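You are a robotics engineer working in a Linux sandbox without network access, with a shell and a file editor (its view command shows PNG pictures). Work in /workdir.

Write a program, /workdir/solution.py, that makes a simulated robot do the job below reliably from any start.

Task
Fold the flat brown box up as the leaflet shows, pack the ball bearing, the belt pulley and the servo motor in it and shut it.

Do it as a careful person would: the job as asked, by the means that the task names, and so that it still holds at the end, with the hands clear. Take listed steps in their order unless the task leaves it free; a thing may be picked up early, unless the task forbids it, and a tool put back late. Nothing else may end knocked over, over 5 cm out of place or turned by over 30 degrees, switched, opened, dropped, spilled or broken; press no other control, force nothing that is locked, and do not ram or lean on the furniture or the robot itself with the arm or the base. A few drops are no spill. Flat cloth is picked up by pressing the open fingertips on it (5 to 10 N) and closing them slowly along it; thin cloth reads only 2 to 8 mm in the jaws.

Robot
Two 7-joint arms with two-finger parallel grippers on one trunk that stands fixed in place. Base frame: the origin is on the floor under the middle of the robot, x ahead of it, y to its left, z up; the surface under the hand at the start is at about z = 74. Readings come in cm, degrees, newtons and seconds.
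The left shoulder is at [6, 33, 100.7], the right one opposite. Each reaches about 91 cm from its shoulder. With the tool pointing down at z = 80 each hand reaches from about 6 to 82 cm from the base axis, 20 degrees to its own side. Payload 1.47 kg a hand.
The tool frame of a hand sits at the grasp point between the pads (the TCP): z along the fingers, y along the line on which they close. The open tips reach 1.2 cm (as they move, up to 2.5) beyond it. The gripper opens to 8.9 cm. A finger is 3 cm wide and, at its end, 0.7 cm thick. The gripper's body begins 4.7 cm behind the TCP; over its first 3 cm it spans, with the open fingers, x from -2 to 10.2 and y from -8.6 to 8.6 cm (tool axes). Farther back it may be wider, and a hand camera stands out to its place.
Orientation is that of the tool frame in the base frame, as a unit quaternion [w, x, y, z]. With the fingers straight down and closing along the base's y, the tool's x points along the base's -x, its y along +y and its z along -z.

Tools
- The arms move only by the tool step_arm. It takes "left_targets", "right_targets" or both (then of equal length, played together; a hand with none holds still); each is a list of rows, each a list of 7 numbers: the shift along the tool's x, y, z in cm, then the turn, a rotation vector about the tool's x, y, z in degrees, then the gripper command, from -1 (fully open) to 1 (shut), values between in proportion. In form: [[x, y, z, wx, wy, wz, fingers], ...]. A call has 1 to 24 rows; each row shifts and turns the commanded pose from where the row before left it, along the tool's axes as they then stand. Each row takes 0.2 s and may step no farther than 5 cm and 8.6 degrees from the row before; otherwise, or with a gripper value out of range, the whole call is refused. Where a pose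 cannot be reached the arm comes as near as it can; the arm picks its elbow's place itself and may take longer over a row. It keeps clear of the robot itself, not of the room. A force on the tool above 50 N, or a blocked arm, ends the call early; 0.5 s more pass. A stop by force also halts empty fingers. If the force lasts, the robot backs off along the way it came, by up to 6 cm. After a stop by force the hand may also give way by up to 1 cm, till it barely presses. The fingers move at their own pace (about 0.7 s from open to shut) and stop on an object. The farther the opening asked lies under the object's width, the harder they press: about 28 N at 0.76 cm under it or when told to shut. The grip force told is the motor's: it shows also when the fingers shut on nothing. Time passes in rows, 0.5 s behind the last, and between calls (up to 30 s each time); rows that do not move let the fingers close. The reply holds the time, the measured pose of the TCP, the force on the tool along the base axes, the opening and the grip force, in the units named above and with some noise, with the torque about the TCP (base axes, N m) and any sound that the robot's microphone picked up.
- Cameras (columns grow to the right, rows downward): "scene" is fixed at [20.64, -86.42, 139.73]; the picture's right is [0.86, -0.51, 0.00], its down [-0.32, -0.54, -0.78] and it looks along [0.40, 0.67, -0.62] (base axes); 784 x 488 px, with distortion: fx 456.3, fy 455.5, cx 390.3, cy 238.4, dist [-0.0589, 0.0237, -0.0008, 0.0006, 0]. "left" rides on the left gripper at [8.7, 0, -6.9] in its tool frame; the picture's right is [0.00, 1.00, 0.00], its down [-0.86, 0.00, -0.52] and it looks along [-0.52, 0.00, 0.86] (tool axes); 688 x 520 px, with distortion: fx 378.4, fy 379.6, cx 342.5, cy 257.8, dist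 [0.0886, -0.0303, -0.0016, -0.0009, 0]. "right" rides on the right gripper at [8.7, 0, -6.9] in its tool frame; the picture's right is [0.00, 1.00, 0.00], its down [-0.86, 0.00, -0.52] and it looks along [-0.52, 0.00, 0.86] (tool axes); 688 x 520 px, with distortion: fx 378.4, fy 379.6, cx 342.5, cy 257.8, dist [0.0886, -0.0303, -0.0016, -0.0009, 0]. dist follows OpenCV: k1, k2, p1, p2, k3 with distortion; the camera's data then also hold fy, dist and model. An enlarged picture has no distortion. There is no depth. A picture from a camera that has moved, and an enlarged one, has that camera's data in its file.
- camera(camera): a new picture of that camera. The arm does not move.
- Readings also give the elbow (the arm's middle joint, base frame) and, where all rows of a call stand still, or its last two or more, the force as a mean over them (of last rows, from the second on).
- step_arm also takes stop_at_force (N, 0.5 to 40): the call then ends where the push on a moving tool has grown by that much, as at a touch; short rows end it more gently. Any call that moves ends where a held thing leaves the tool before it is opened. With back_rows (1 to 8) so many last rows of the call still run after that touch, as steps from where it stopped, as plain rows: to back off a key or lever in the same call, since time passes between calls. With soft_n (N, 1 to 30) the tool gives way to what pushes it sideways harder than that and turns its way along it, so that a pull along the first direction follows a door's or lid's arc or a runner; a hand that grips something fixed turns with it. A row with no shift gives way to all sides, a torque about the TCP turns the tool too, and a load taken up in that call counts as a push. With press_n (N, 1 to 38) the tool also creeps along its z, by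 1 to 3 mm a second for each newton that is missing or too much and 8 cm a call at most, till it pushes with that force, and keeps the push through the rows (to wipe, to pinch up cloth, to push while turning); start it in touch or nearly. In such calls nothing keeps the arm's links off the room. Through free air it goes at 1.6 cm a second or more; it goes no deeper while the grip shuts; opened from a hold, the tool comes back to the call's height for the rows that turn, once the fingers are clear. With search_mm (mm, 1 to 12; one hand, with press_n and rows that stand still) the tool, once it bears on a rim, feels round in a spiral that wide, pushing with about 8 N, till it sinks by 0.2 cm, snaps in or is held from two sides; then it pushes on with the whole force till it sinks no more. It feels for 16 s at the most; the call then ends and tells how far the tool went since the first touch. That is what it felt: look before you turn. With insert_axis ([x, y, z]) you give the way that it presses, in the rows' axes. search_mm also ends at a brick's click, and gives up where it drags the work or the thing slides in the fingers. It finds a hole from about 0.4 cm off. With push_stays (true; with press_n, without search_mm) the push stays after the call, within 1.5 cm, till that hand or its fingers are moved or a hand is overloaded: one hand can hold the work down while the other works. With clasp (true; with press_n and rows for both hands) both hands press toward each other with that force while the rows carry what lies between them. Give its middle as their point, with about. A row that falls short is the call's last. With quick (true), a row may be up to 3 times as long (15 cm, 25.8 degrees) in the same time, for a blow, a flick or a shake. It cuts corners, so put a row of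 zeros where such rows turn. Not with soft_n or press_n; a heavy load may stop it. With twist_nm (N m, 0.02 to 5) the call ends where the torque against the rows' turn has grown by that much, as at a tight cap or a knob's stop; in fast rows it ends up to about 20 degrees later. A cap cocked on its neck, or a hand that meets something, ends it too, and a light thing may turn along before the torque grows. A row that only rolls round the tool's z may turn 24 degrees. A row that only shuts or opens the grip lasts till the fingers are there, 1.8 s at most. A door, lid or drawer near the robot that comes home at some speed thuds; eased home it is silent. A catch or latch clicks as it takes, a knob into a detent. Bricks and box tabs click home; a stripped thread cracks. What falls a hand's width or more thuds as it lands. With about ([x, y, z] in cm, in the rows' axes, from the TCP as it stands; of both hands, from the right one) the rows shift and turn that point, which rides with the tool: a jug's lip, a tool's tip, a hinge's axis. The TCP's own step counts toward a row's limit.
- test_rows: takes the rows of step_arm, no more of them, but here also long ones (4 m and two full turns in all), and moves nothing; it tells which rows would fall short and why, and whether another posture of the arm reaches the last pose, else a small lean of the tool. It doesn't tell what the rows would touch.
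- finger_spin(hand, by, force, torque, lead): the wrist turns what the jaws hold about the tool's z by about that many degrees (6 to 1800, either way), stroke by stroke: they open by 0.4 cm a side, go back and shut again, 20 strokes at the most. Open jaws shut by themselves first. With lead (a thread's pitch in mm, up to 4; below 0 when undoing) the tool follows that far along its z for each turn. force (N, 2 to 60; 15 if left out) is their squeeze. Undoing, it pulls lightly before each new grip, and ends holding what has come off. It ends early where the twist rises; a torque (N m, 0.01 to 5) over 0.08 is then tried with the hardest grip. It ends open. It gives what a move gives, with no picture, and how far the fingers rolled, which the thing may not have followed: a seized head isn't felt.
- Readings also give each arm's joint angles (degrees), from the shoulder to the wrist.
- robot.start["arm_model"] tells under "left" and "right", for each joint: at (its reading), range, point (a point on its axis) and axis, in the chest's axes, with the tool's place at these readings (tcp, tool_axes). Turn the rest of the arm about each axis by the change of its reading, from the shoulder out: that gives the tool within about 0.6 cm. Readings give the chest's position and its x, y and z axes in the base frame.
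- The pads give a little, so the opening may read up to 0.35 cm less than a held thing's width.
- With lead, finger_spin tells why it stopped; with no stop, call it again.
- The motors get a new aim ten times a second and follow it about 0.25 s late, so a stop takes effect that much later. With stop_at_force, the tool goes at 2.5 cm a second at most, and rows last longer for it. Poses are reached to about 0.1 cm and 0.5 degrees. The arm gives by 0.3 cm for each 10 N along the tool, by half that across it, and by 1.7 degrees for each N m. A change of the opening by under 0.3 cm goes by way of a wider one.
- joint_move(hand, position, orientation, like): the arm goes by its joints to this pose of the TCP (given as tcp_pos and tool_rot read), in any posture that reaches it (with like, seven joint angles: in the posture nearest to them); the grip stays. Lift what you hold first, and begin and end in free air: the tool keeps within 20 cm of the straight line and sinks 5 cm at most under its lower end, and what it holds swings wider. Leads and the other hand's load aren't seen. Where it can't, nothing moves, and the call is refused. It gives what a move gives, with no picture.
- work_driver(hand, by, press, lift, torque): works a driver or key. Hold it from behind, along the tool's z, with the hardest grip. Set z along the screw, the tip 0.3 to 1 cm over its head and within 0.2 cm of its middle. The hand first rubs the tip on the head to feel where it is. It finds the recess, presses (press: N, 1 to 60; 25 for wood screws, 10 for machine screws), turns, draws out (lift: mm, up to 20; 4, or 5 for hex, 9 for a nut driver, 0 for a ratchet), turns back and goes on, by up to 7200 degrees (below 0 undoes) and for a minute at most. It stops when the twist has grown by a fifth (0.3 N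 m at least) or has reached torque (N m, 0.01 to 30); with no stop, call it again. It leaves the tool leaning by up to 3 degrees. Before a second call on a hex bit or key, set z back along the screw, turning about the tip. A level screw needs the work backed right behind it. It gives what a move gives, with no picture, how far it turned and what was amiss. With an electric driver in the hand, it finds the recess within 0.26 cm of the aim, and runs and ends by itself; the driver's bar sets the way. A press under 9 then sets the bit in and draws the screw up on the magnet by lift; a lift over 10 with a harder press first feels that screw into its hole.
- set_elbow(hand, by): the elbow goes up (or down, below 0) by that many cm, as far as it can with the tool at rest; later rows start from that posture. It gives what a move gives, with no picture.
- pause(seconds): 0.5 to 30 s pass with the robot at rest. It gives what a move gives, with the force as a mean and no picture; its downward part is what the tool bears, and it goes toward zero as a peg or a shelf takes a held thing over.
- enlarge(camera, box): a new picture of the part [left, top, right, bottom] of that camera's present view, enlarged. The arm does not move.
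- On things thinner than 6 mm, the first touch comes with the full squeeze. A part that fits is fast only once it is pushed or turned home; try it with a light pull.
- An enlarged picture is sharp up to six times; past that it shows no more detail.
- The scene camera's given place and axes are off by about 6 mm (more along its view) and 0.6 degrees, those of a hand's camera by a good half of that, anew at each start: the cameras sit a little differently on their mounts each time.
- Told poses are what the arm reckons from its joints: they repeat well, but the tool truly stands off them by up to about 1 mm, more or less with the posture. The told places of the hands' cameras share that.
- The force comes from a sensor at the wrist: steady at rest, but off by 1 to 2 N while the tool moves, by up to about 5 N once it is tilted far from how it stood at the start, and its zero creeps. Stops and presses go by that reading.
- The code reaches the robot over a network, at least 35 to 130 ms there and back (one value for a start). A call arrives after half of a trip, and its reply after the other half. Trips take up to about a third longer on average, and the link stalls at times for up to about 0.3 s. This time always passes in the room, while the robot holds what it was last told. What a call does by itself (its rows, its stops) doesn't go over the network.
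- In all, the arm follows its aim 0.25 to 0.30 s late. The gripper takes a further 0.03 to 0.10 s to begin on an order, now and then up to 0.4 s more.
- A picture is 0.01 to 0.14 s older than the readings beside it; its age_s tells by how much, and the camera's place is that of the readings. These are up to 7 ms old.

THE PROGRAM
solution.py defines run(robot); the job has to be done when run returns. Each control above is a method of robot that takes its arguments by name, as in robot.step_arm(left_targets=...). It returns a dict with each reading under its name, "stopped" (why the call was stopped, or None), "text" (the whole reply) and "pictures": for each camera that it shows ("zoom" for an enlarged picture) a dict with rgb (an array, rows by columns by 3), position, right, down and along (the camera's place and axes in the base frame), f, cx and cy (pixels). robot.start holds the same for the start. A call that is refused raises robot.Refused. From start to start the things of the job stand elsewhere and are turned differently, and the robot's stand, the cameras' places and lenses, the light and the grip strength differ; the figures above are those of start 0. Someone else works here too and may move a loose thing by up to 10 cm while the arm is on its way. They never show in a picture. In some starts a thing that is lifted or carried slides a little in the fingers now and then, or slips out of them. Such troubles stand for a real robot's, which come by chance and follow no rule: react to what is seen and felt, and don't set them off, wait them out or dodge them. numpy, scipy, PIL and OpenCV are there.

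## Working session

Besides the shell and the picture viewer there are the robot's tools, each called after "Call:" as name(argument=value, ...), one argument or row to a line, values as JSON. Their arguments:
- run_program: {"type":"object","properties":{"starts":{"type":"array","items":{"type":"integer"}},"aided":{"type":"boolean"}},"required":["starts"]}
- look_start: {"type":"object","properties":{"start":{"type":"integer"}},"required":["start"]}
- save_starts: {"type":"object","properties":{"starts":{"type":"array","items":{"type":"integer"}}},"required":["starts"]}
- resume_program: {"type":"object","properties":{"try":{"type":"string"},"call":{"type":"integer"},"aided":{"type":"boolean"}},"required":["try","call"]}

Start 0 reads:
time: 0.0
left_tcp_pos: [44.29, 13.4, 102.53]
left_tool_rot: [0.0, -0.001, 1.0, 0.0]
left_wrist_force: [0.0, 0.0, 0.0]
left_wrist_torque: [0.0, 0.0, 0.0]
left_width: 8.88
left_finger_force: 0.1
left_joint angles: [47.0, -9.8, -18.4, 117.3, -3.2, 72.0, -150.1]
left_elbow: [7.19, 34.2, 130.39]
right_tcp_pos: [43.51, -25.6, 101.71]
right_tool_rot: [-0.001, -0.002, 1.0, 0.0]
right_wrist_force: [0.0, 0.0, 0.0]
right_wrist_torque: [0.0, 0.0, 0.0]
right_width: 8.88
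right_finger_force: 0.0
right_joint angles: [86.5, -42.7, -57.2, 124.9, -34.9, 83.2, -137.6]
right_elbow: [9.29, -51.0, 124.19]
chest position: [0.01, -0.0, 100.7]
chest axes: [[1.0, 0.0004, 0.0], [-0.0004, 1.0, 0.0], [0.0, 0.0, 1.0]]
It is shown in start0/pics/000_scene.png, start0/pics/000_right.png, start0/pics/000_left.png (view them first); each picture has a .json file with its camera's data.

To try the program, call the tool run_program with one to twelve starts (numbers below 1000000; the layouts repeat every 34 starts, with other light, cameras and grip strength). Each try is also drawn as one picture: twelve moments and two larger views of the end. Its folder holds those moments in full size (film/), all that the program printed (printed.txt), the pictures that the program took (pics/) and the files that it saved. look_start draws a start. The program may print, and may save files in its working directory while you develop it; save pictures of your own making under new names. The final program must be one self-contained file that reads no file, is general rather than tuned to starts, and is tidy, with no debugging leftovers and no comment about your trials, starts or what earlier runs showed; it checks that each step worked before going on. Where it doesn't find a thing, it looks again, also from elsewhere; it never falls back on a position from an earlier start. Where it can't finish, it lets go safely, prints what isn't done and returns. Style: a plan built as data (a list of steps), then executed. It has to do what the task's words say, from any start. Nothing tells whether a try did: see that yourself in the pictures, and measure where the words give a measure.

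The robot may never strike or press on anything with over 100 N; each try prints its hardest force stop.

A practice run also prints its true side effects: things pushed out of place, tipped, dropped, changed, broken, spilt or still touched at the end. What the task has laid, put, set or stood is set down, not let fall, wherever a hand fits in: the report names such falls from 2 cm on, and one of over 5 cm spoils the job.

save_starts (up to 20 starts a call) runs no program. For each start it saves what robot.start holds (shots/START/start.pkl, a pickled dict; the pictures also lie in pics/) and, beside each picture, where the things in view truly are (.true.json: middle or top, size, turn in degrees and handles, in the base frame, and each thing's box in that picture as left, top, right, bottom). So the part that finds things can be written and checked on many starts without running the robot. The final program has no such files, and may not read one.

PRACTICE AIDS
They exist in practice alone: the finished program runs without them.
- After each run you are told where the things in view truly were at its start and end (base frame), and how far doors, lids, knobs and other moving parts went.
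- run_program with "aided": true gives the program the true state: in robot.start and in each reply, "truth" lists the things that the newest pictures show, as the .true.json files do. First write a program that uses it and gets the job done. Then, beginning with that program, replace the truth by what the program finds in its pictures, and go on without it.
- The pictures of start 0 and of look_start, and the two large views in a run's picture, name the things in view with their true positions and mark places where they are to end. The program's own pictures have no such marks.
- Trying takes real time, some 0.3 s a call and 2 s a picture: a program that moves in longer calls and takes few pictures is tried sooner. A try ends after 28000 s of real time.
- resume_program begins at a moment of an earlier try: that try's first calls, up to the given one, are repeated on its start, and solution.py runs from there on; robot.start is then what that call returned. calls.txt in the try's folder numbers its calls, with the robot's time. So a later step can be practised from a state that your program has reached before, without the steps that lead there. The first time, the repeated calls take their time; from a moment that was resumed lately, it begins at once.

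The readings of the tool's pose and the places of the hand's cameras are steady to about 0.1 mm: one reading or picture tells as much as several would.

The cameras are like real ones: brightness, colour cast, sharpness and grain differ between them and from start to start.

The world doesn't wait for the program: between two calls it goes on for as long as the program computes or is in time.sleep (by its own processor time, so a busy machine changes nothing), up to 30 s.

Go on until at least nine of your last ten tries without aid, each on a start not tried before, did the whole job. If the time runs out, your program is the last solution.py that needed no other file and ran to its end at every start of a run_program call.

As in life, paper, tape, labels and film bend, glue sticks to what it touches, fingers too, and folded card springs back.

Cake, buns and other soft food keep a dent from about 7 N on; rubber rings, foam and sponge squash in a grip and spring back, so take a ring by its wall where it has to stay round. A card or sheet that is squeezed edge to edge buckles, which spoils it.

```bash
cd /workdir; ls -laR . | head -50; cat start0/pics/*.json; nproc; free -g; python3 -V
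```

```text
.:
total 16
drwxr-xr-x  4 agent agent 4096 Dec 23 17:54 .
drwxr-xr-x 22 root  root  4096 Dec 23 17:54 ..
drwxr-xr-x  2 agent agent 4096 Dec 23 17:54 pics
drwxr-xr-x  3 agent agent 4096 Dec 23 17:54 start0

./pics:
total 8
drwxr-xr-x 2 agent agent 4096 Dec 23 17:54 .
drwxr-xr-x 4 agent agent 4096 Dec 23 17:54 ..

./start0:
total 12
drwxr-xr-x 3 agent agent 4096 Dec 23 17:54 .
drwxr-xr-x 4 agent agent 4096 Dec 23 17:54 ..
drwxr-xr-x 2 agent agent 4096 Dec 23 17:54 pics

./start0/pics:
total 1364
drwxr-xr-x 2 agent agent   4096 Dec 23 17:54 .
drwxr-xr-x 3 agent agent   4096 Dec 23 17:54 ..
-rw-r--r-- 1 agent agent    270 Jan  1  1970 000_left.json
-rw-r--r-- 1 agent agent 496083 Jan  1  1970 000_left.png
-rw-r--r-- 1 agent agent    274 Jan  1  1970 000_right.json
-rw-r--r-- 1 agent agent 377641 Jan  1  1970 000_right.png
-rw-r--r-- 1 agent agent    275 Jan  1  1970 000_scene.json
-rw-r--r-- 1 agent agent 493647 Jan  1  1970 000_scene.png
{"position": [35.6, 13.44, 109.6], "right": [-0.0016, 1.0, -0.0003], "down": [0.8555, 0.0016, 0.5178], "along": [0.5178, 0.0006, -0.8555], "f": 378.4, "cx": 342.5, "cy": 257.8, "fy": 379.6, "dist": [0.0886, -0.0303, -0.0016, -0.0009, 0], "model": "radial", "age_s": 0.1}{"position": [34.85, -25.61, 108.62], "right": [-0.0033, 1.0, 0.0002], "down": [0.8558, 0.0027, 0.5173], "along": [0.5173, 0.0018, -0.8558], "f": 378.4, "cx": 342.5, "cy": 257.8, "fy": 379.6, "dist": [0.0886, -0.0303, -0.0016, -0.0009, 0], "model": "radial", "age_s": 0.074}{"position": [20.64, -86.42, 139.73], "right": [0.8621, -0.5067, 0.0], "down": [-0.3158, -0.5373, -0.782], "along": [0.3962, 0.6742, -0.6232], "f": 456.3, "cx": 390.3, "cy": 238.4, "fy": 455.5, "dist": [-0.0589, 0.0237, -0.0008, 0.0006, 0], "model": "radial", "age_s": 0.085}2
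               total        used        free      shared  buff/cache   available
Mem:               3           0           3           0           0           3
Swap:              0           0           0
Python 3.13.15
```

View /workdir/start0/pics/000_scene.png

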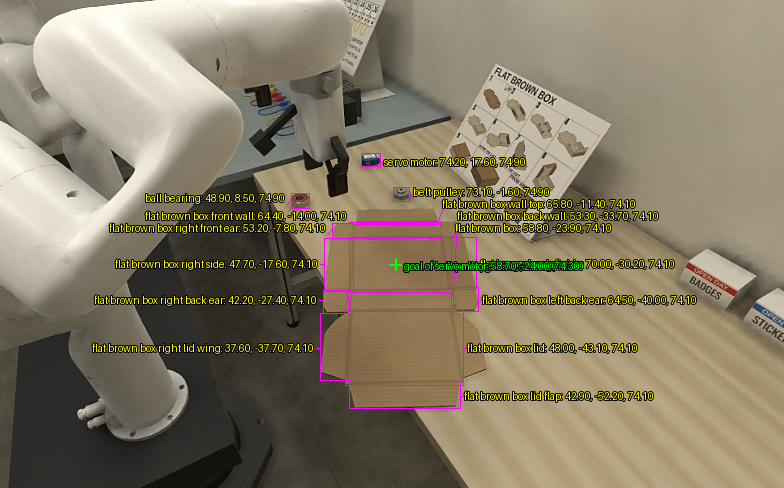

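View /workdir/start0/pics/000_right.png

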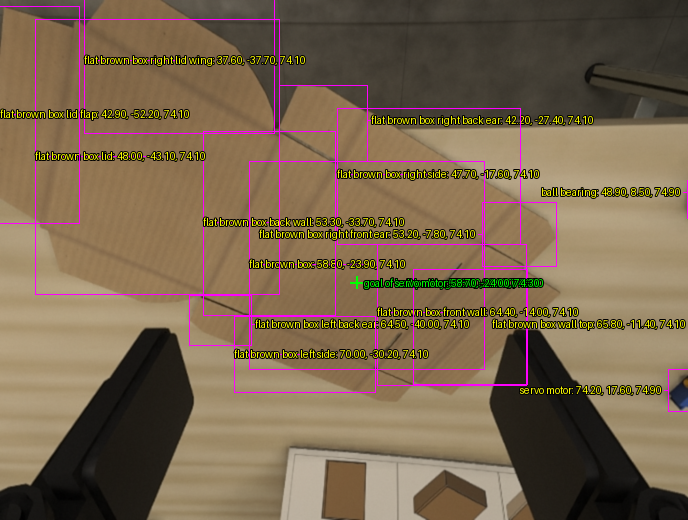

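View /workdir/start0/pics/000_left.png

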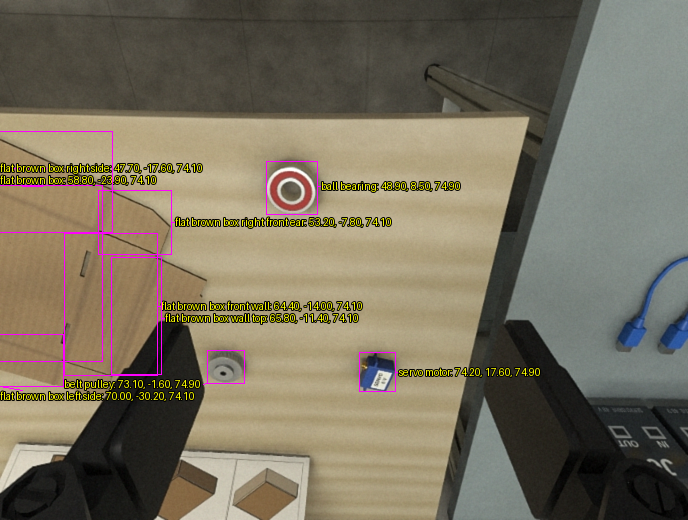

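Call:
save_starts(
  starts=[0,1,2,3,4,5,6,7,8,9,10,11,12,13,14,15,16,17,18,19],
)

```text
shots/0: start.pkl, pics/000_scene.true.json, pics/000_right.true.json, pics/000_left.true.json
shots/1: start.pkl, pics/000_scene.true.json, pics/000_right.true.json, pics/000_left.true.json
shots/2: start.pkl, pics/000_scene.true.json, pics/000_right.true.json, pics/000_left.true.json
shots/3: start.pkl, pics/000_scene.true.json, pics/000_right.true.json, pics/000_left.true.json
shots/4: start.pkl, pics/000_scene.true.json, pics/000_right.true.json, pics/000_left.true.json
shots/5: start.pkl, pics/000_scene.true.json, pics/000_right.true.json, pics/000_left.true.json
shots/6: start.pkl, pics/000_scene.true.json, pics/000_right.true.json, pics/000_left.true.json
shots/7: start.pkl, pics/000_scene.true.json, pics/000_right.true.json, pics/000_left.true.json
shots/8: start.pkl, pics/000_scene.true.json, pics/000_right.true.json, pics/000_left.true.json
shots/9: start.pkl, pics/000_scene.true.json, pics/000_right.true.json, pics/000_left.true.json
shots/10: start.pkl, pics/000_scene.true.json, pics/000_right.true.json, pics/000_left.true.json
shots/11: start.pkl, pics/000_scene.true.json, pics/000_right.true.json, pics/000_left.true.json
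shots/12: start.pkl, pics/000_scene.true.json, pics/000_right.true.json, pics/000_left.true.json
shots/13: start.pkl, pics/000_scene.true.json, pics/000_right.true.json, pics/000_left.true.json
shots/14: start.pkl, pics/000_scene.true.json, pics/000_right.true.json, pics/000_left.true.json
shots/15: start.pkl, pics/000_scene.true.json, pics/000_right.true.json, pics/000_left.true.json
shots/16: start.pkl, pics/000_scene.true.json, pics/000_right.true.json, pics/000_left.true.json
shots/17: start.pkl, pics/000_scene.true.json, pics/000_right.true.json, pics/000_left.true.json
shots/18: start.pkl, pics/000_scene.true.json, pics/000_right.true.json, pics/000_left.true.json
shots/19: start.pkl, pics/000_scene.true.json, pics/000_right.true.json, pics/000_left.true.json
```

```bash
cd /workdir; ls -R shots/0; cat shots/0/pics/000_scene.true.json; python3 -c "
import pickle
d=pickle.load(open('shots/0/start.pkl','rb'))
for k,v in d.items():
    if k=='pictures':
        for c,p in v.items(): print(c,{a:(b if a!='rgb' else b.shape) for a,b in p.items()})
    else: print(k,v)
"; pip list 2>/dev/null
```

```text
shots/0:
pics
start.pkl

shots/0/pics:
000_left.json
000_left.png
000_left.true.json
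000_right.json
000_right.png
000_right.true.json
000_scene.json
000_scene.png
000_scene.true.json
{"time_s": 0.0, "things": [{"name": "flat brown box", "centre": [58.8, -23.9, 74.1], "size": [20.3, 17.3, 0.3], "yaw": 151.0, "tilt": 0, "foot_top_z": [74.0, 74.3], "box": [349, 237, 451, 292]}, {"name": "ball bearing", "centre": [48.9, 8.5, 74.9], "size": [4.7, 4.7, 1.8], "yaw": 164.0, "tilt": 0, "foot_top_z": [74.0, 75.8], "box": [291, 193, 309, 208]}, {"name": "flat brown box inside", "top": [58.7, -24.0, 74.3], "size": [17.6, 13.6], "yaw": 151.0}, {"name": "belt pulley", "centre": [73.1, -1.6, 74.9], "size": [4.4, 4.4, 1.9], "yaw": -105.0, "tilt": 0, "foot_top_z": [74.0, 75.9], "box": [393, 187, 409, 201]}, {"name": "servo motor", "centre": [74.2, 17.6, 74.9], "size": [5.4, 4.2, 1.9], "yaw": 165.0, "tilt": 0, "foot_top_z": [74.0, 75.9], "box": [361, 153, 380, 166]}, {"name": "flat brown box right back ear", "centre": [42.2, -27.4, 74.1], "handles": [[41.4, -29.6, 74.1]], "moves": "turns", "axis": [-0.87, 0.49, 0.0], "pivot": [43.5, -24.8, 74.1], "now": 0.0, "shut_open": [90.0, 0.0], "box": [323, 290, 348, 313]}, {"name": "flat brown box right side", "centre": [47.7, -17.6, 74.1], "moves": "turns", "axis": [0.49, 0.87, 0.0], "pivot": [50.0, -18.9, 74.1], "now": 0.0, "shut_open": [90.0, 0.0], "box": [324, 238, 353, 291]}, {"name": "flat brown box back wall", "centre": [53.3, -33.7, 74.1], "moves": "turns", "axis": [-0.87, 0.49, 0.0], "pivot": [54.6, -31.4, 74.1], "now": -0.0, "shut_open": [90.0, 0.0], "box": [348, 289, 453, 311]}, {"name": "flat brown box right lid wing", "centre": [37.6, -37.7, 74.1], "handles": [[35.5, -38.0, 74.1]], "moves": "turns", "axis": [0.49, 0.87, 0.0], "pivot": [39.5, -38.4, 74.1], "now": 0.0, "shut_open": [90.0, 0.0], "box": [320, 313, 351, 380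]}, {"name": "flat brown box lid", "centre": [48.0, -43.1, 74.1], "moves": "turns", "axis": [-0.87, 0.49, 0.0], "pivot": [52.0, -36.0, 74.1], "now": -0.0, "shut_open": [90.0, 0.0], "box": [345, 309, 463, 385]}, {"name": "flat brown box right front ear", "centre": [53.2, -7.8, 74.1], "handles": [[54.7, -6.0, 74.1]], "moves": "turns", "axis": [0.87, -0.49, 0.0], "pivot": [51.7, -10.3, 74.1], "now": -0.0, "shut_open": [90.0, 0.0], "box": [332, 223, 353, 238]}, {"name": "flat brown box front wall", "centre": [64.4, -14.0, 74.1], "moves": "turns", "axis": [0.87, -0.49, 0.0], "pivot": [63.1, -16.3, 74.1], "now": -0.0, "shut_open": [90.0, 0.0], "box": [353, 222, 441, 238]}, {"name": "flat brown box left back ear", "centre": [64.5, -40.0, 74.1], "handles": [[62.4, -41.4, 74.1]], "moves": "turns", "axis": [-0.87, 0.49, 0.0], "pivot": [66.0, -37.4, 74.1], "now": 0.0, "shut_open": [90.0, 0.0], "box": [451, 287, 478, 311]}, {"name": "flat brown box wall top", "centre": [65.8, -11.4, 74.1], "moves": "turns", "axis": [0.87, -0.49, 0.0], "pivot": [65.7, -11.7, 74.1], "now": -0.0, "shut_open": [90.0, 0.0], "box": [356, 221, 438, 224]}, {"name": "flat brown box lid flap", "centre": [42.9, -52.2, 74.1], "handles": [[42.2, -53.5, 74.1]], "moves": "turns", "axis": [-0.87, 0.49, 0.0], "pivot": [44.0, -50.2, 74.1], "now": 0.0, "shut_open": [90.0, 0.0], "box": [349, 381, 460, 408]}, {"name": "flat brown box left side", "centre": [70.0, -30.2, 74.1], "moves": "turns", "axis": [-0.49, -0.87, 0.0], "pivot": [67.7, -28.8, 74.1], "now": -0.0, "shut_open": [90.0, 0.0], "box": [441, 237, 476, 289]}]}stopped None
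text time: 0.0
left_tcp_pos: [44.29, 13.4, 102.53]
left_tool_rot: [0.0, -0.001, 1.0, 0.0]
left_wrist_force: [0.0, 0.0, 0.0]
left_wrist_torque: [0.0, 0.0, 0.0]
left_width: 8.88
left_finger_force: 0.1
left_joint angles: [47.0, -9.8, -18.4, 117.3, -3.2, 72.0, -150.1]
left_elbow: [7.19, 34.2, 130.39]
right_tcp_pos: [43.51, -25.6, 101.71]
right_tool_rot: [-0.001, -0.002, 1.0, 0.0]
right_wrist_force: [0.0, 0.0, 0.0]
right_wrist_torque: [0.0, 0.0, 0.0]
right_width: 8.88
right_finger_force: 0.0
right_joint angles: [86.5, -42.7, -57.2, 124.9, -34.9, 83.2, -137.6]
right_elbow: [9.29, -51.0, 124.19]
chest position: [0.01, -0.0, 100.7]
chest axes: [[1.0, 0.0004, 0.0], [-0.0004, 1.0, 0.0], [0.0, 0.0, 1.0]]
time 0.0
left_tcp_pos [44.29, 13.4, 102.53]
left_tool_rot [0.0, -0.001, 1.0, 0.0]
left_wrist_force [0.0, 0.0, 0.0]
left_wrist_torque [0.0, 0.0, 0.0]
left_width 8.88
left_finger_force 0.1
left_joint angles [47.0, -9.8, -18.4, 117.3, -3.2, 72.0, -150.1]
left_elbow [7.19, 34.2, 130.39]
right_tcp_pos [43.51, -25.6, 101.71]
right_tool_rot [-0.001, -0.002, 1.0, 0.0]
right_wrist_force [0.0, 0.0, 0.0]
right_wrist_torque [0.0, 0.0, 0.0]
right_width 8.88
right_finger_force 0.0
right_joint angles [86.5, -42.7, -57.2, 124.9, -34.9, 83.2, -137.6]
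right_elbow [9.29, -51.0, 124.19]
chest position [0.01, -0.0, 100.7]
chest axes [[1.0, 0.0004, 0.0], [-0.0004, 1.0, 0.0], [0.0, 0.0, 1.0]]
scene {'position': array([ 20.64, -86.42, 139.73]), 'right': array([ 0.8621, -0.5067,  0.    ]), 'down': array([-0.3158, -0.5373, -0.782 ]), 'along': array([ 0.3962,  0.6742, -0.6232]), 'f': 456.3, 'cx': 390.3, 'cy': 238.4, 'fy': 455.5, 'dist': array([-0.0589,  0.0237, -0.0008,  0.0006,  0.    ]), 'model': 'radial', 'age_s': 0.085, 'rgb': (488, 784, 3)}
right {'position': array([ 34.85, -25.61, 108.62]), 'right': array([-3.3e-03,  1.0e+00,  2.0e-04]), 'down': array([0.8558, 0.0027, 0.5173]), 'along': array([ 0.5173,  0.0018, -0.8558]), 'f': 378.4, 'cx': 342.5, 'cy': 257.8, 'fy': 379.6, 'dist': array([ 0.0886, -0.0303, -0.0016, -0.0009,  0.    ]), 'model': 'radial', 'age_s': 0.074, 'rgb': (520, 688, 3)}
left {'position': array([ 35.6 ,  13.44, 109.6 ]), 'right': array([-1.6e-03,  1.0e+00, -3.0e-04]), 'down': array([0.8555, 0.0016, 0.5178]), 'along': array([ 5.178e-01,  6.000e-04, -8.555e-01]), 'f': 378.4, 'cx': 342.5, 'cy': 257.8, 'fy': 379.6, 'dist': array([ 0.0886, -0.0303, -0.0016, -0.0009,  0.    ]), 'model': 'radial', 'age_s': 0.1, 'rgb': (520, 688, 3)}
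arm_model {'left': {'at': [47.03, -9.78, -18.43, 117.27, -3.21, 72.05, -150.12], 'range': [[-175.0, 175.0], [-116.0, 118.0], [-175.0, 175.0], [-3.0, 181.0], [-175.0, 175.0], [-95.0, 178.0], [-175.0, 175.0]], 'point': [[6.0, 33.0, 0.0], [6.0, 33.0, 0.0], [2.61, 36.64, 28.87], [7.17, 34.18, 29.72], [37.71, 17.16, 26.52], [37.71, 17.16, 26.52], [44.3, 13.37, 16.82]], 'axis': [[0.0, 0.0, -1.0], [0.7317, 0.6816, 0.0], [0.1158, -0.1243, -0.9855], [0.4818, 0.8746, -0.0537], [-0.8251, 0.4735, 0.3083], [0.4976, 0.8674, -0.0005], [0.0003, 0.0004, 1.0]], 'slides': [False, False, False, False, False, False, False], 'tcp': [44.3, 13.37, 1.84], 'tool_axes': [[-1.0, -0.0007, 0.0003], [-0.0007, 1.0, -0.0004], [-0.0003, -0.0004, -1.0]]}, 'right': {'at': [86.54, -42.65, -57.15, 124.88, -34.94, 83.2, -137.56], 'range': [[-175.0, 175.0], [-116.0, 118.0], [-175.0, 175.0], [-3.0, 181.0], [-175.0, 175.0], [-95.0, 178.0], [-175.0, 175.0]], 'point': [[6.0, -33.0, 0.0], [6.0, -33.0, 0.0], [4.8, -52.82, 21.55], [9.33, -50.99, 23.48], [37.93, -30.74, 25.7], [37.93, -30.74, 25.7], [43.52, -25.6, 16.0]], 'axis': [[0.0, 0.0, 1.0], [-0.9982, 0.0604, 0.0], [-0.0409, -0.6763, 0.7355], [-0.5041, 0.6495, 0.5692], [0.7311, 0.6718, -0.1191], [-0.6766, 0.7364, 0.0007], [-0.0011, 0.0, -1.0]], 'slides': [False, False, False, False, False, False, False], 'tcp': [43.5, -25.6, 1.02], 'tool_axes': [[-1.0, -0.0024, 0.0011], [-0.0024, 1.0, 0.0], [-0.0011, 0.0, -1.0]]}}
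```

```bash
cd /workdir; mkdir -p v; python3 -c "
from PIL import Image, ImageDraw
for k in range(2):
    W=Image.new('RGB',(784*2,488*3))
    for i in range(6):
        s=k*6+i
        im=Image.open(f'shots/{s}/pics/000_scene.png').convert('RGB'); ImageDraw.Draw(im).text((5,5),str(s),fill='red')
        W.paste(im,((i%2)*784,(i//2)*488))
    W.save(f'v/m{k}.png')
"
```

```text
(no output)
```

View /workdir/v/m0.png

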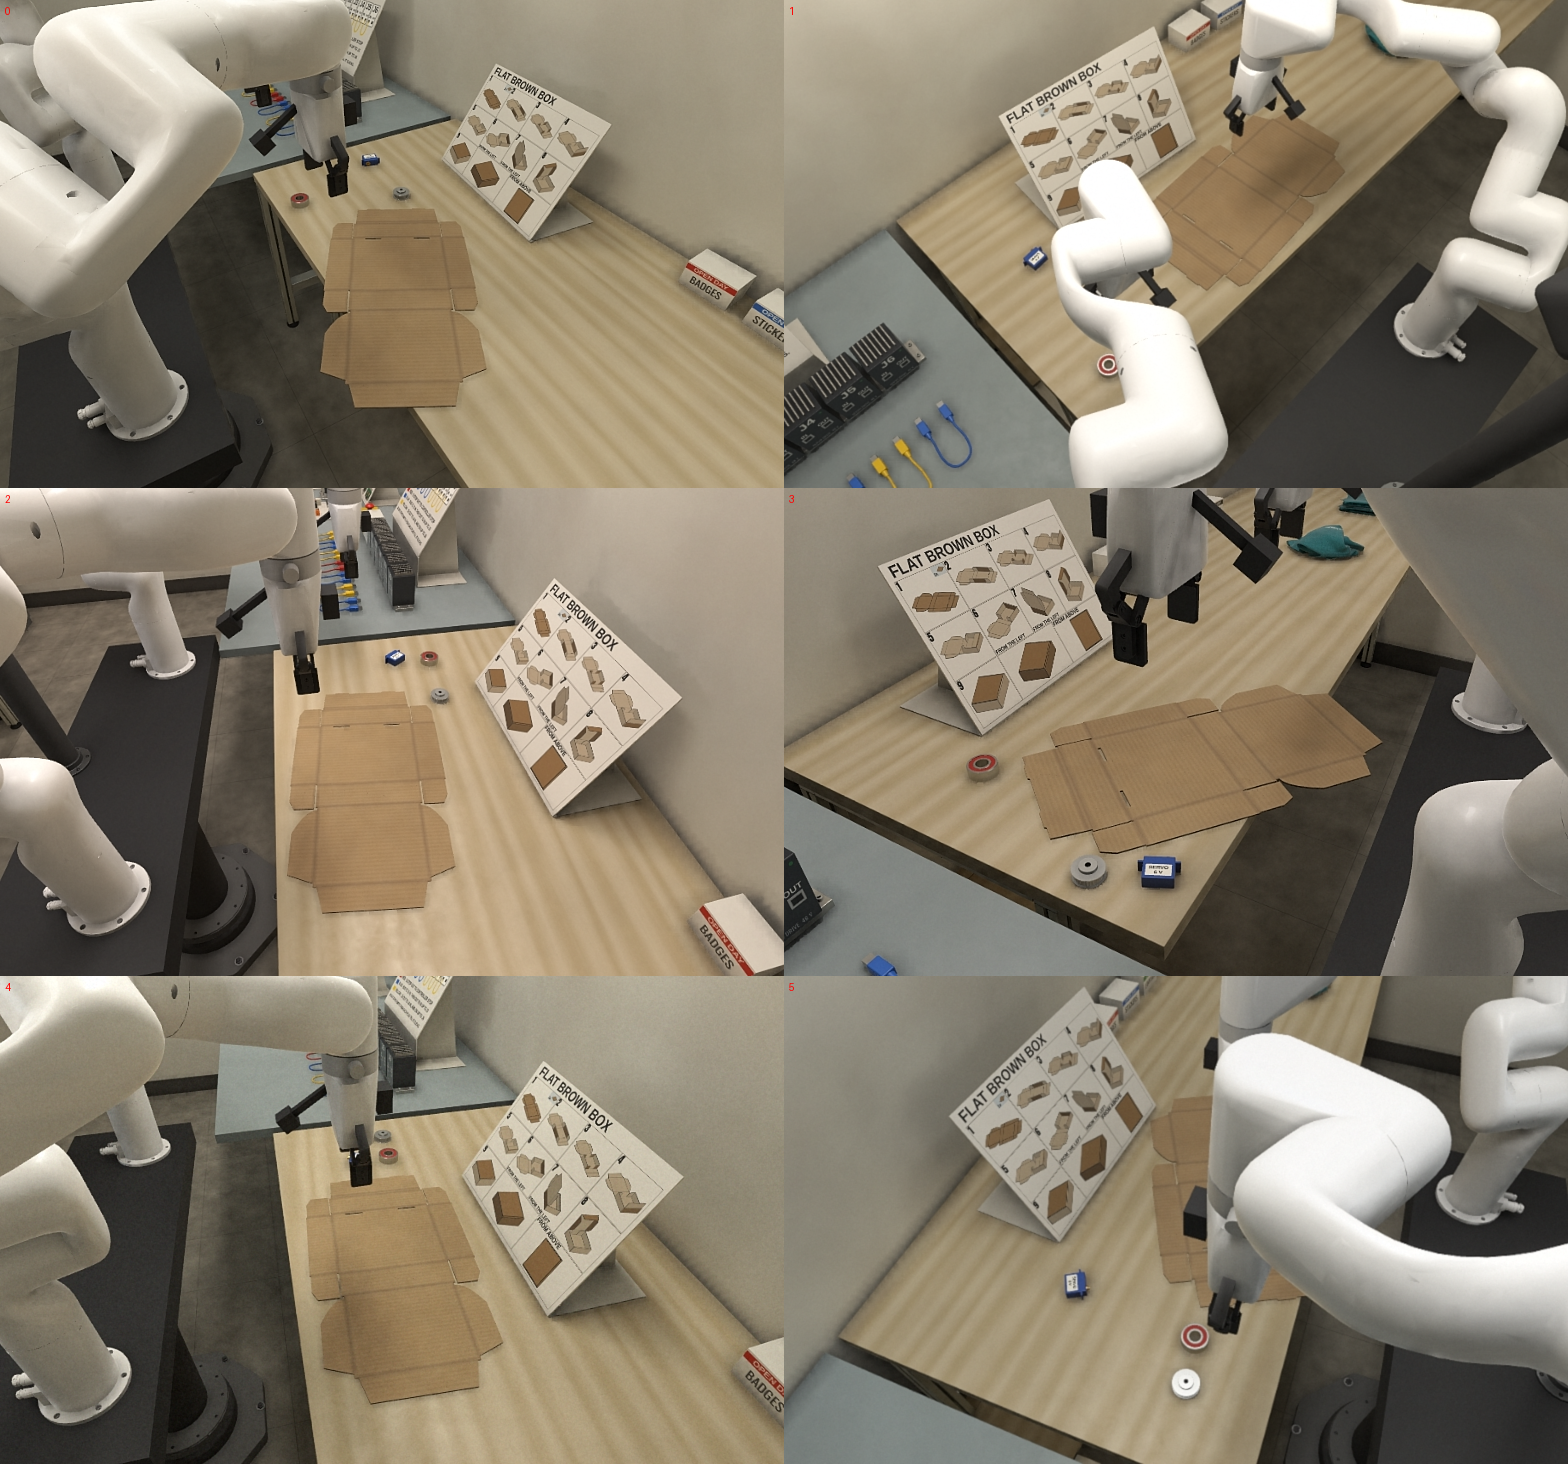

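View /workdir/v/m1.png

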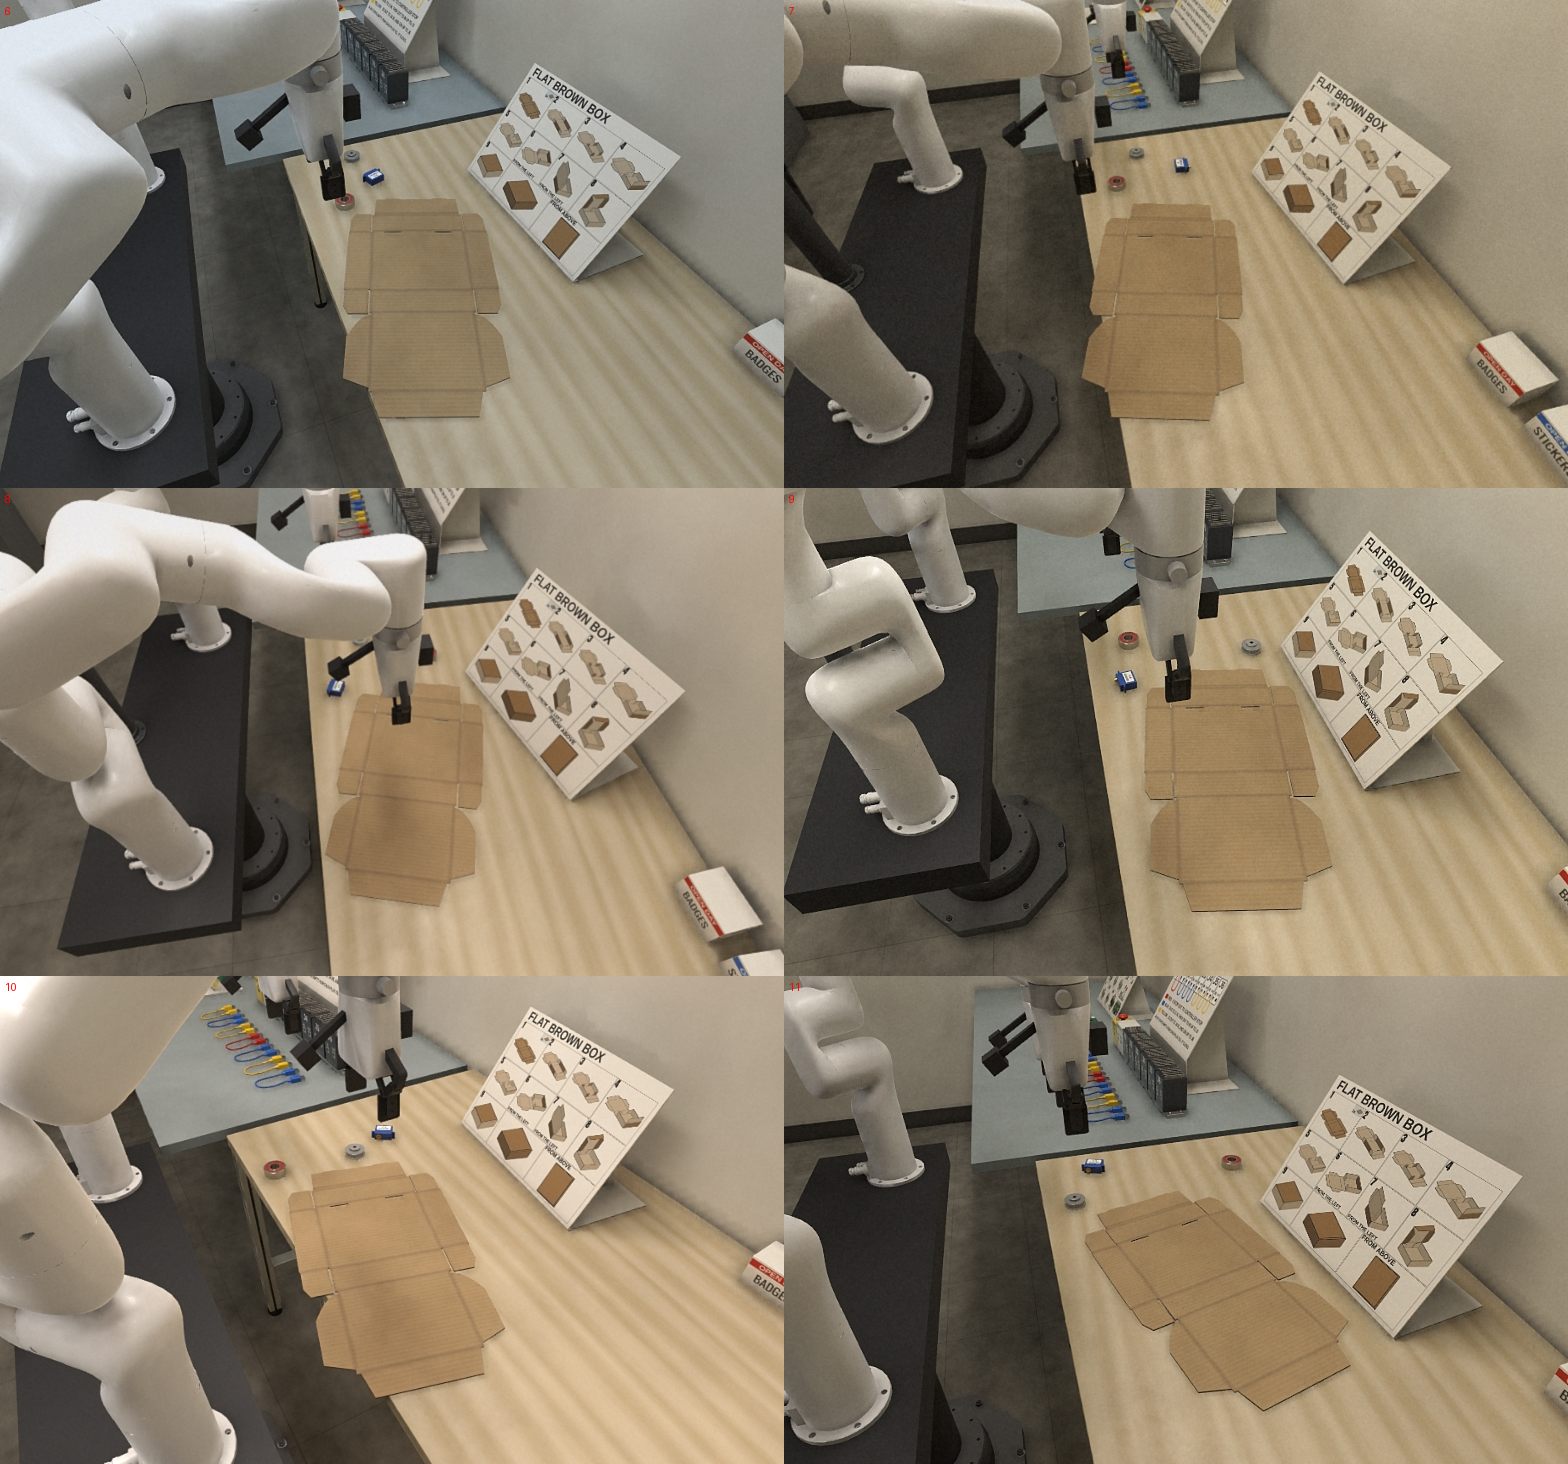

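Call:
save_starts(
  starts=[20,21,22,23,24,25,26,27,28,29,30,31,32,33],
)

```text
shots/20: start.pkl, pics/000_scene.true.json, pics/000_right.true.json, pics/000_left.true.json
shots/21: start.pkl, pics/000_scene.true.json, pics/000_right.true.json, pics/000_left.true.json
shots/22: start.pkl, pics/000_scene.true.json, pics/000_right.true.json, pics/000_left.true.json
shots/23: start.pkl, pics/000_scene.true.json, pics/000_right.true.json, pics/000_left.true.json
shots/24: start.pkl, pics/000_scene.true.json, pics/000_right.true.json, pics/000_left.true.json
shots/25: start.pkl, pics/000_scene.true.json, pics/000_right.true.json, pics/000_left.true.json
shots/26: start.pkl, pics/000_scene.true.json, pics/000_right.true.json, pics/000_left.true.json
shots/27: start.pkl, pics/000_scene.true.json, pics/000_right.true.json, pics/000_left.true.json
shots/28: start.pkl, pics/000_scene.true.json, pics/000_right.true.json, pics/000_left.true.json
shots/29: start.pkl, pics/000_scene.true.json, pics/000_right.true.json, pics/000_left.true.json
shots/30: start.pkl, pics/000_scene.true.json, pics/000_right.true.json, pics/000_left.true.json
shots/31: start.pkl, pics/000_scene.true.json, pics/000_right.true.json, pics/000_left.true.json
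shots/32: start.pkl, pics/000_scene.true.json, pics/000_right.true.json, pics/000_left.true.json
shots/33: start.pkl, pics/000_scene.true.json, pics/000_right.true.json, pics/000_left.true.json
```

```bash
cd /workdir; cat > summ.py <<'E'
import json,pickle,numpy as np,sys
for s in range(34):
    T={}
    for c in ['scene','left','right']:
        for t in json.load(open(f'shots/{s}/pics/000_{c}.true.json'))['things']: T[t['name']]=t
    d=pickle.load(open(f'shots/{s}/start.pkl','rb'))
    b=T['flat brown box']
    o=f"{s:2d} box {b['centre']} {b['size']} {b['yaw']:.0f} |"
    for n in ['ball bearing','belt pulley','servo motor']:
        if n in T: o+=f" {n[:5]} {T[n]['centre'][:2]} {T[n]['size']} {T[n]['yaw']:.0f}"
    print(o)
    print('      L',d['left_tcp_pos'],'R',d['right_tcp_pos'],'cam',d['pictures']['scene']['position'],'chest',d['chest position'], len(T))
print(sorted(T))
E
python3 summ.py
cat > solution.py <<'E'
def run(robot):
    r=robot.enlarge(camera='scene',box=[80,0,340,260])
    r=robot.enlarge(camera='scene',box=[90,30,220,160])
    r=robot.enlarge(camera='scene',box=[190,0,320,130])
    r=robot.enlarge(camera='scene',box=[120,110,250,240])
    r=robot.enlarge(camera='scene',box=[210,70,340,200])
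    r=robot.enlarge(camera='scene',box=[220,180,420,380])
    r=robot.enlarge(camera='scene',box=[410,170,610,370])
    print(r['text'])
    print(dir(robot))
E
```

```text
 0 box [58.8, -23.9, 74.1] [20.3, 17.3, 0.3] 151 | ball  [48.9, 8.5] [4.7, 4.7, 1.8] 164 belt  [73.1, -1.6] [4.4, 4.4, 1.9] -105 servo [74.2, 17.6] [5.4, 4.2, 1.9] 165
      L [44.29, 13.4, 102.53] R [43.51, -25.6, 101.71] cam [ 20.64 -86.42 139.73] chest [0.01, -0.0, 100.7] 16
 1 box [55.8, -27.1, 74.1] [20.3, 17.3, 0.3] -176 | ball  [46.9, 18.7] [4.7, 4.7, 1.8] -112 belt  [60.0, 9.9] [4.4, 4.4, 1.9] 75 servo [77.6, 13.3] [5.4, 4.2, 1.9] -85
      L [44.09, 14.02, 106.16] R [55.91, -31.35, 102.74] cam [  4.33  42.64 195.48] chest [0.01, -0.0, 100.69] 16
 2 box [52.3, -8.1, 74.1] [20.3, 17.3, 0.3] 173 | ball  [73.5, 21.7] [4.7, 4.7, 1.8] -151 belt  [72.2, 6.5] [4.4, 4.4, 1.9] 48 servo [64.5, 23.9] [5.4, 4.2, 1.9] 36
      L [54.76, 32.06, 97.87] R [42.58, -18.2, 104.83] cam [ 44.39 -74.08 144.37] chest [-0.01, 0.01, 100.68] 16
 3 box [48.8, 6.3, 74.1] [20.3, 17.3, 0.3] 140 | ball  [71.7, 21.0] [4.7, 4.7, 1.8] -12 belt  [46.1, 30.3] [4.4, 4.4, 1.9] -75 servo [38.4, 26.1] [5.4, 4.2, 1.9] -154
      L [37.62, 26.97, 108.28] R [38.48, -7.22, 106.94] cam [ 11.53  71.69 134.17] chest [0.02, -0.02, 100.72] 16
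 4 box [57.1, -11.5, 74.1] [20.3, 17.3, 0.3] 176 | ball  [64.2, 15.6] [4.7, 4.7, 1.8] -74 belt  [65.1, 25.3] [4.4, 4.4, 1.9] 76 servo [56.3, 15.7] [5.4, 4.2, 1.9] 77
      L [41.24, 21.14, 108.2] R [50.34, -18.81, 97.81] cam [ 40.62 -80.64 138.92] chest [0.0, 0.0, 100.69] 16
 5 box [49.1, -13.9, 74.1] [20.3, 17.3, 0.3] -153 | ball  [47.6, 14.1] [4.7, 4.7, 1.8] 41 belt  [46.4, 21.8] [4.4, 4.4, 1.9] -112 servo [70.3, 11.8] [5.4, 4.2, 1.9] 120
      L [41.1, 21.2, 108.15] R [51.5, -16.57, 97.37] cam [ 36.73  50.11 157.13] chest [-0.01, -0.0, 100.68] 16
 6 box [62.6, -17.9, 74.1] [20.3, 17.3, 0.3] 159 | ball  [53.2, 5.1] [4.7, 4.7, 1.8] -88 belt  [60.4, 23.0] [4.4, 4.4, 1.9] 95 servo [62.7, 12.1] [5.4, 4.2, 1.9] 19
      L [47.11, 22.85, 99.21] R [43.71, -24.13, 106.04] cam [ 34.2  -79.08 145.5 ] chest [-0.01, 0.01, 100.7] 16
 7 box [58.9, -12.3, 74.1] [20.3, 17.3, 0.3] 164 | ball  [52.4, 17.7] [4.7, 4.7, 1.8] -87 belt  [60.1, 30.5] [4.4, 4.4, 1.9] -112 servo [71.1, 21.1] [5.4, 4.2, 1.9] -98
      L [56.56, 31.42, 100.47] R [44.24, -13.61, 102.7] cam [ 43.84 -77.28 146.33] chest [0.0, -0.01, 100.7] 16
 8 box [55.5, -14.2, 74.1] [20.3, 17.3, 0.3] 163 | ball  [65.0, 14.2] [4.7, 4.7, 1.8] 16 belt  [48.0, 23.5] [4.4, 4.4, 1.9] 28 servo [39.5, 6.2] [5.4, 4.2, 1.9] 67
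      L [42.09, 19.29, 103.77] R [49.96, -20.84, 98.62] cam [ 41.41 -71.98 154.07] chest [-0.0, -0.01, 100.69] 16
 9 box [61.6, -28.5, 74.1] [20.3, 17.3, 0.3] 169 | ball  [47.9, 4.5] [4.7, 4.7, 1.8] 59 belt  [74.6, -3.3] [4.4, 4.4, 1.9] 158 servo [45.0, -9.3] [5.4, 4.2, 1.9] 97
      L [45.78, 6.91, 99.03] R [48.2, -41.52, 104.08] cam [ 37.24 -94.54 148.34] chest [0.01, -0.0, 100.7] 16
10 box [48.0, -6.3, 74.1] [20.3, 17.3, 0.3] 165 | ball  [37.7, 19.7] [4.7, 4.7, 1.8] -92 belt  [55.7, 17.9] [4.4, 4.4, 1.9] -55 servo [64.8, 21.0] [5.4, 4.2, 1.9] 146
      L [46.63, 28.42, 102.95] R [44.57, -12.62, 105.37] cam [ 13.01 -73.98 142.42] chest [-0.01, 0.0, 100.7] 16
11 box [61.7, -14.3, 74.1] [20.3, 17.3, 0.3] -168 | ball  [82.3, 14.5] [4.7, 4.7, 1.8] 50 belt  [44.3, 8.3] [4.4, 4.4, 1.9] 77 servo [50.7, 21.5] [5.4, 4.2, 1.9] 159
      L [43.34, 16.18, 99.37] R [43.21, -16.73, 106.07] cam [ 36.36 -89.67 137.13] chest [-0.01, 0.01, 100.7] 16
12 box [61.0, -13.4, 74.1] [20.3, 17.3, 0.3] -150 | ball  [52.6, 11.0] [4.7, 4.7, 1.8] 67 belt  [58.7, 18.4] [4.4, 4.4, 1.9] -75 servo [75.7, 24.2] [5.4, 4.2, 1.9] 61
      L [56.11, 32.31, 101.7] R [42.86, -17.52, 106.86] cam [  -8.27 -102.    153.45] chest [0.01, -0.01, 100.7] 15
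13 box [55.6, -9.2, 74.1] [20.3, 17.3, 0.3] -161 | ball  [48.8, 21.5] [4.7, 4.7, 1.8] 22 belt  [64.5, 21.6] [4.4, 4.4, 1.9] 125 servo [55.8, 22.9] [5.4, 4.2, 1.9] 88
      L [48.65, 22.26, 100.64] R [44.43, -12.97, 102.65] cam [ 15.4  -75.19 192.2 ] chest [0.01, -0.01, 100.7] 16
14 box [61.7, -18.1, 74.1] [20.3, 17.3, 0.3] 176 | ball  [65.8, 26.4] [4.7, 4.7, 1.8] 0 belt  [61.1, 13.3] [4.4, 4.4, 1.9] -143 servo [70.9, 10.0] [5.4, 4.2, 1.9] -163
      L [42.77, 17.43, 104.91] R [43.3, -16.35, 106.61] cam [ 21.51  93.71 215.7 ] chest [-0.0, -0.0, 100.7] 14
15 box [55.0, -31.3, 74.1] [20.3, 17.3, 0.3] -165 | ball  [41.4, 2.2] [4.7, 4.7, 1.8] 178 belt  [56.1, 2.6] [4.4, 4.4, 1.9] -135 servo [50.6, -4.6] [5.4, 4.2, 1.9] 169
      L [45.62, 8.07, 99.71] R [38.47, -36.42, 108.18] cam [  21.5  -104.93  138.06] chest [-0.0, 0.02, 100.71] 16
16 box [56.2, -25.4, 74.1] [20.3, 17.3, 0.3] -169 | ball  [64.5, 20.1] [4.7, 4.7, 1.8] -42 belt  [77.2, 25.0] [4.4, 4.4, 1.9] -141 servo [74.0, -4.9] [5.4, 4.2, 1.9] -159
      L [48.56, 10.23, 103.65] R [44.38, -22.09, 108.24] cam [  12.38 -118.49  156.87] chest [0.01, 0.0, 100.69] 16
17 box [56.3, -11.8, 74.1] [20.3, 17.3, 0.3] -174 | ball  [56.7, 18.3] [4.7, 4.7, 1.8] -42 belt  [76.6, -3.2] [4.4, 4.4, 1.9] 84 servo [72.4, 9.5] [5.4, 4.2, 1.9] 149
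      L [36.71, 13.7, 107.96] R [40.58, -22.27, 106.12] cam [ 46.14 -85.47 135.12] chest [0.02, 0.01, 100.7] 16
18 box [52.5, -12.3, 74.1] [20.3, 17.3, 0.3] 175 | ball  [53.0, 31.9] [4.7, 4.7, 1.8] 129 belt  [67.0, 19.0] [4.4, 4.4, 1.9] 168 servo [44.2, 19.6] [5.4, 4.2, 1.9] 142
      L [39.77, 23.72, 104.89] R [37.88, -10.12, 107.81] cam [ 14.32 -68.43 147.62] chest [0.02, 0.01, 100.7] 16
19 box [55.6, -11.2, 74.1] [20.3, 17.3, 0.3] 170 | ball  [45.3, 16.9] [4.7, 4.7, 1.8] 165 belt  [69.3, 19.2] [4.4, 4.4, 1.9] 72 servo [38.4, 2.7] [5.4, 4.2, 1.9] 171
      L [42.77, 17.66, 102.87] R [36.32, -14.65, 108.04] cam [ 24.49 -79.57 144.13] chest [0.01, -0.01, 100.7] 15
20 box [52.1, -4.9, 74.1] [20.3, 17.3, 0.3] -169 | ball  [45.6, 31.4] [4.7, 4.7, 1.8] -138 belt  [61.4, 25.9] [4.4, 4.4, 1.9] -3 servo [42.8, 21.8] [5.4, 4.2, 1.9] -125
      L [40.73, 34.62, 104.96] R [45.16, -10.45, 101.65] cam [  9.17  48.04 157.01] chest [-0.01, 0.01, 100.7] 16
21 box [65.5, -15.4, 74.1] [20.3, 17.3, 0.3] 162 | ball  [62.2, 8.6] [4.7, 4.7, 1.8] 17 belt  [69.8, 11.7] [4.4, 4.4, 1.9] 42 servo [53.3, 11.2] [5.4, 4.2, 1.9] 61
      L [42.9, 17.43, 101.57] R [42.3, -18.83, 105.37] cam [ 28.25 -86.35 134.34] chest [-0.01, -0.0, 100.71] 15
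22 box [48.6, -11.9, 74.1] [20.3, 17.3, 0.3] 159 | ball  [46.5, 25.1] [4.7, 4.7, 1.8] -44 belt  [39.7, 16.9] [4.4, 4.4, 1.9] -12 servo [53.6, 14.0] [5.4, 4.2, 1.9] 106
      L [41.72, 20.01, 108.08] R [44.16, -13.94, 104.74] cam [ 47.16  53.51 162.09] chest [-0.0, 0.02, 100.7] 16
23 box [57.1, -11.9, 74.1] [20.3, 17.3, 0.3] 159 | ball  [77.7, 15.3] [4.7, 4.7, 1.8] 129 belt  [56.7, 20.3] [4.4, 4.4, 1.9] 63 servo [44.6, 14.4] [5.4, 4.2, 1.9] -46
      L [43.2, 16.65, 99.68] R [37.41, -11.54, 106.9] cam [ 19.41 -82.52 137.84] chest [-0.0, 0.0, 100.7] 14
24 box [59.2, -23.4, 74.1] [20.3, 17.3, 0.3] 172 | ball  [51.7, 17.1] [4.7, 4.7, 1.8] -154 belt  [44.7, 7.1] [4.4, 4.4, 1.9] 70 servo [59.7, 10.6] [5.4, 4.2, 1.9] 72
      L [44.72, 11.94, 97.86] R [42.12, -19.13, 104.14] cam [ 34.9   70.91 180.  ] chest [0.01, 0.03, 100.69] 16
25 box [60.9, 4.2, 74.2] [20.3, 17.3, 0.3] 144 | ball  [45.0, 24.0] [4.7, 4.7, 1.8] 125 belt  [74.0, 32.3] [4.4, 4.4, 1.9] 33 servo [58.0, 33.3] [5.4, 4.2, 1.9] 171
      L [45.79, 38.9, 99.4] R [52.4, -10.24, 99.51] cam [ 27.58  79.42 181.69] chest [0.01, 0.01, 100.69] 16
26 box [63.7, -32.7, 74.1] [20.3, 17.3, 0.3] 155 | ball  [50.5, 3.6] [4.7, 4.7, 1.8] -140 belt  [61.3, 9.5] [4.4, 4.4, 1.9] -146 servo [73.6, -0.1] [5.4, 4.2, 1.9] 69
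      L [45.33, 9.23, 99.1] R [45.28, -29.94, 103.58] cam [ 39.53 -90.3  152.31] chest [-0.01, -0.01, 100.68] 16
27 box [51.0, -12.5, 74.1] [20.3, 17.3, 0.3] -176 | ball  [63.2, 18.8] [4.7, 4.7, 1.8] 99 belt  [65.4, 27.9] [4.4, 4.4, 1.9] -109 servo [44.2, 19.4] [5.4, 4.2, 1.9] -26
      L [42.3, 18.79, 105.75] R [43.94, -14.62, 105.98] cam [ 18.31 -56.95 163.08] chest [-0.0, 0.01, 100.69] 16
28 box [47.3, -15.9, 74.1] [20.3, 17.3, 0.3] 170 | ball  [48.2, 11.5] [4.7, 4.7, 1.8] -48 belt  [54.2, 18.7] [4.4, 4.4, 1.9] 175 servo [39.6, 19.3] [5.4, 4.2, 1.9] 148
      L [41.2, 21.12, 108.12] R [52.89, -23.17, 99.12] cam [ 18.43  84.19 229.54] chest [0.0, -0.01, 100.69] 16
29 box [55.5, -12.7, 74.1] [20.3, 17.3, 0.3] 158 | ball  [63.2, 16.9] [4.7, 4.7, 1.8] 20 belt  [53.2, 16.3] [4.4, 4.4, 1.9] 87 servo [41.7, 16.4] [5.4, 4.2, 1.9] 170
      L [43.15, 16.68, 101.66] R [43.43, -15.96, 102.0] cam [ 21.42 -86.83 141.02] chest [-0.0, -0.0, 100.69] 16
30 box [59.0, -8.6, 74.1] [20.3, 17.3, 0.3] 152 | ball  [50.8, 26.8] [4.7, 4.7, 1.8] 87 belt  [64.0, 18.9] [4.4, 4.4, 1.9] 65 servo [74.2, 10.8] [5.4, 4.2, 1.9] -25
      L [46.48, 26.32, 101.68] R [44.94, -11.04, 98.38] cam [  2.95 -64.14 141.23] chest [-0.01, 0.02, 100.71] 16
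31 box [60.5, -13.0, 74.1] [20.3, 17.3, 0.3] -170 | ball  [49.2, 11.0] [4.7, 4.7, 1.8] -87 belt  [65.5, 12.9] [4.4, 4.4, 1.9] 169 servo [66.2, 22.6] [5.4, 4.2, 1.9] 113
      L [46.61, 20.09, 99.16] R [41.85, -19.73, 100.99] cam [ 33.56 -59.55 164.71] chest [-0.0, -0.0, 100.69] 16
32 box [58.4, -24.6, 74.1] [20.3, 17.3, 0.3] -158 | ball  [74.6, 0.8] [4.7, 4.7, 1.8] -84 belt  [56.1, 8.8] [4.4, 4.4, 1.9] 112 servo [42.9, 8.2] [5.4, 4.2, 1.9] 46
      L [44.23, 13.5, 100.63] R [47.08, -25.16, 99.63] cam [  2.61 -88.14 138.99] chest [-0.01, 0.02, 100.7] 16
33 box [51.9, -5.7, 74.1] [20.3, 17.3, 0.3] -178 | ball  [52.3, 27.3] [4.7, 4.7, 1.8] -26 belt  [38.0, 10.6] [4.4, 4.4, 1.9] 73 servo [62.3, 21.6] [5.4, 4.2, 1.9] 162
      L [39.16, 24.64, 108.12] R [44.72, -12.01, 99.28] cam [ 40.21  66.17 142.82] chest [-0.01, -0.01, 100.7] 16
['ball bearing', 'belt pulley', 'flat brown box', 'flat brown box back wall', 'flat brown box front wall', 'flat brown box inner wall', 'flat brown box inside', 'flat brown box left back ear', 'flat brown box left side', 'flat brown box lid', 'flat brown box right back ear', 'flat brown box right front ear', 'flat brown box right lid wing', 'flat brown box right side', 'flat brown box wall top', 'servo motor']
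```

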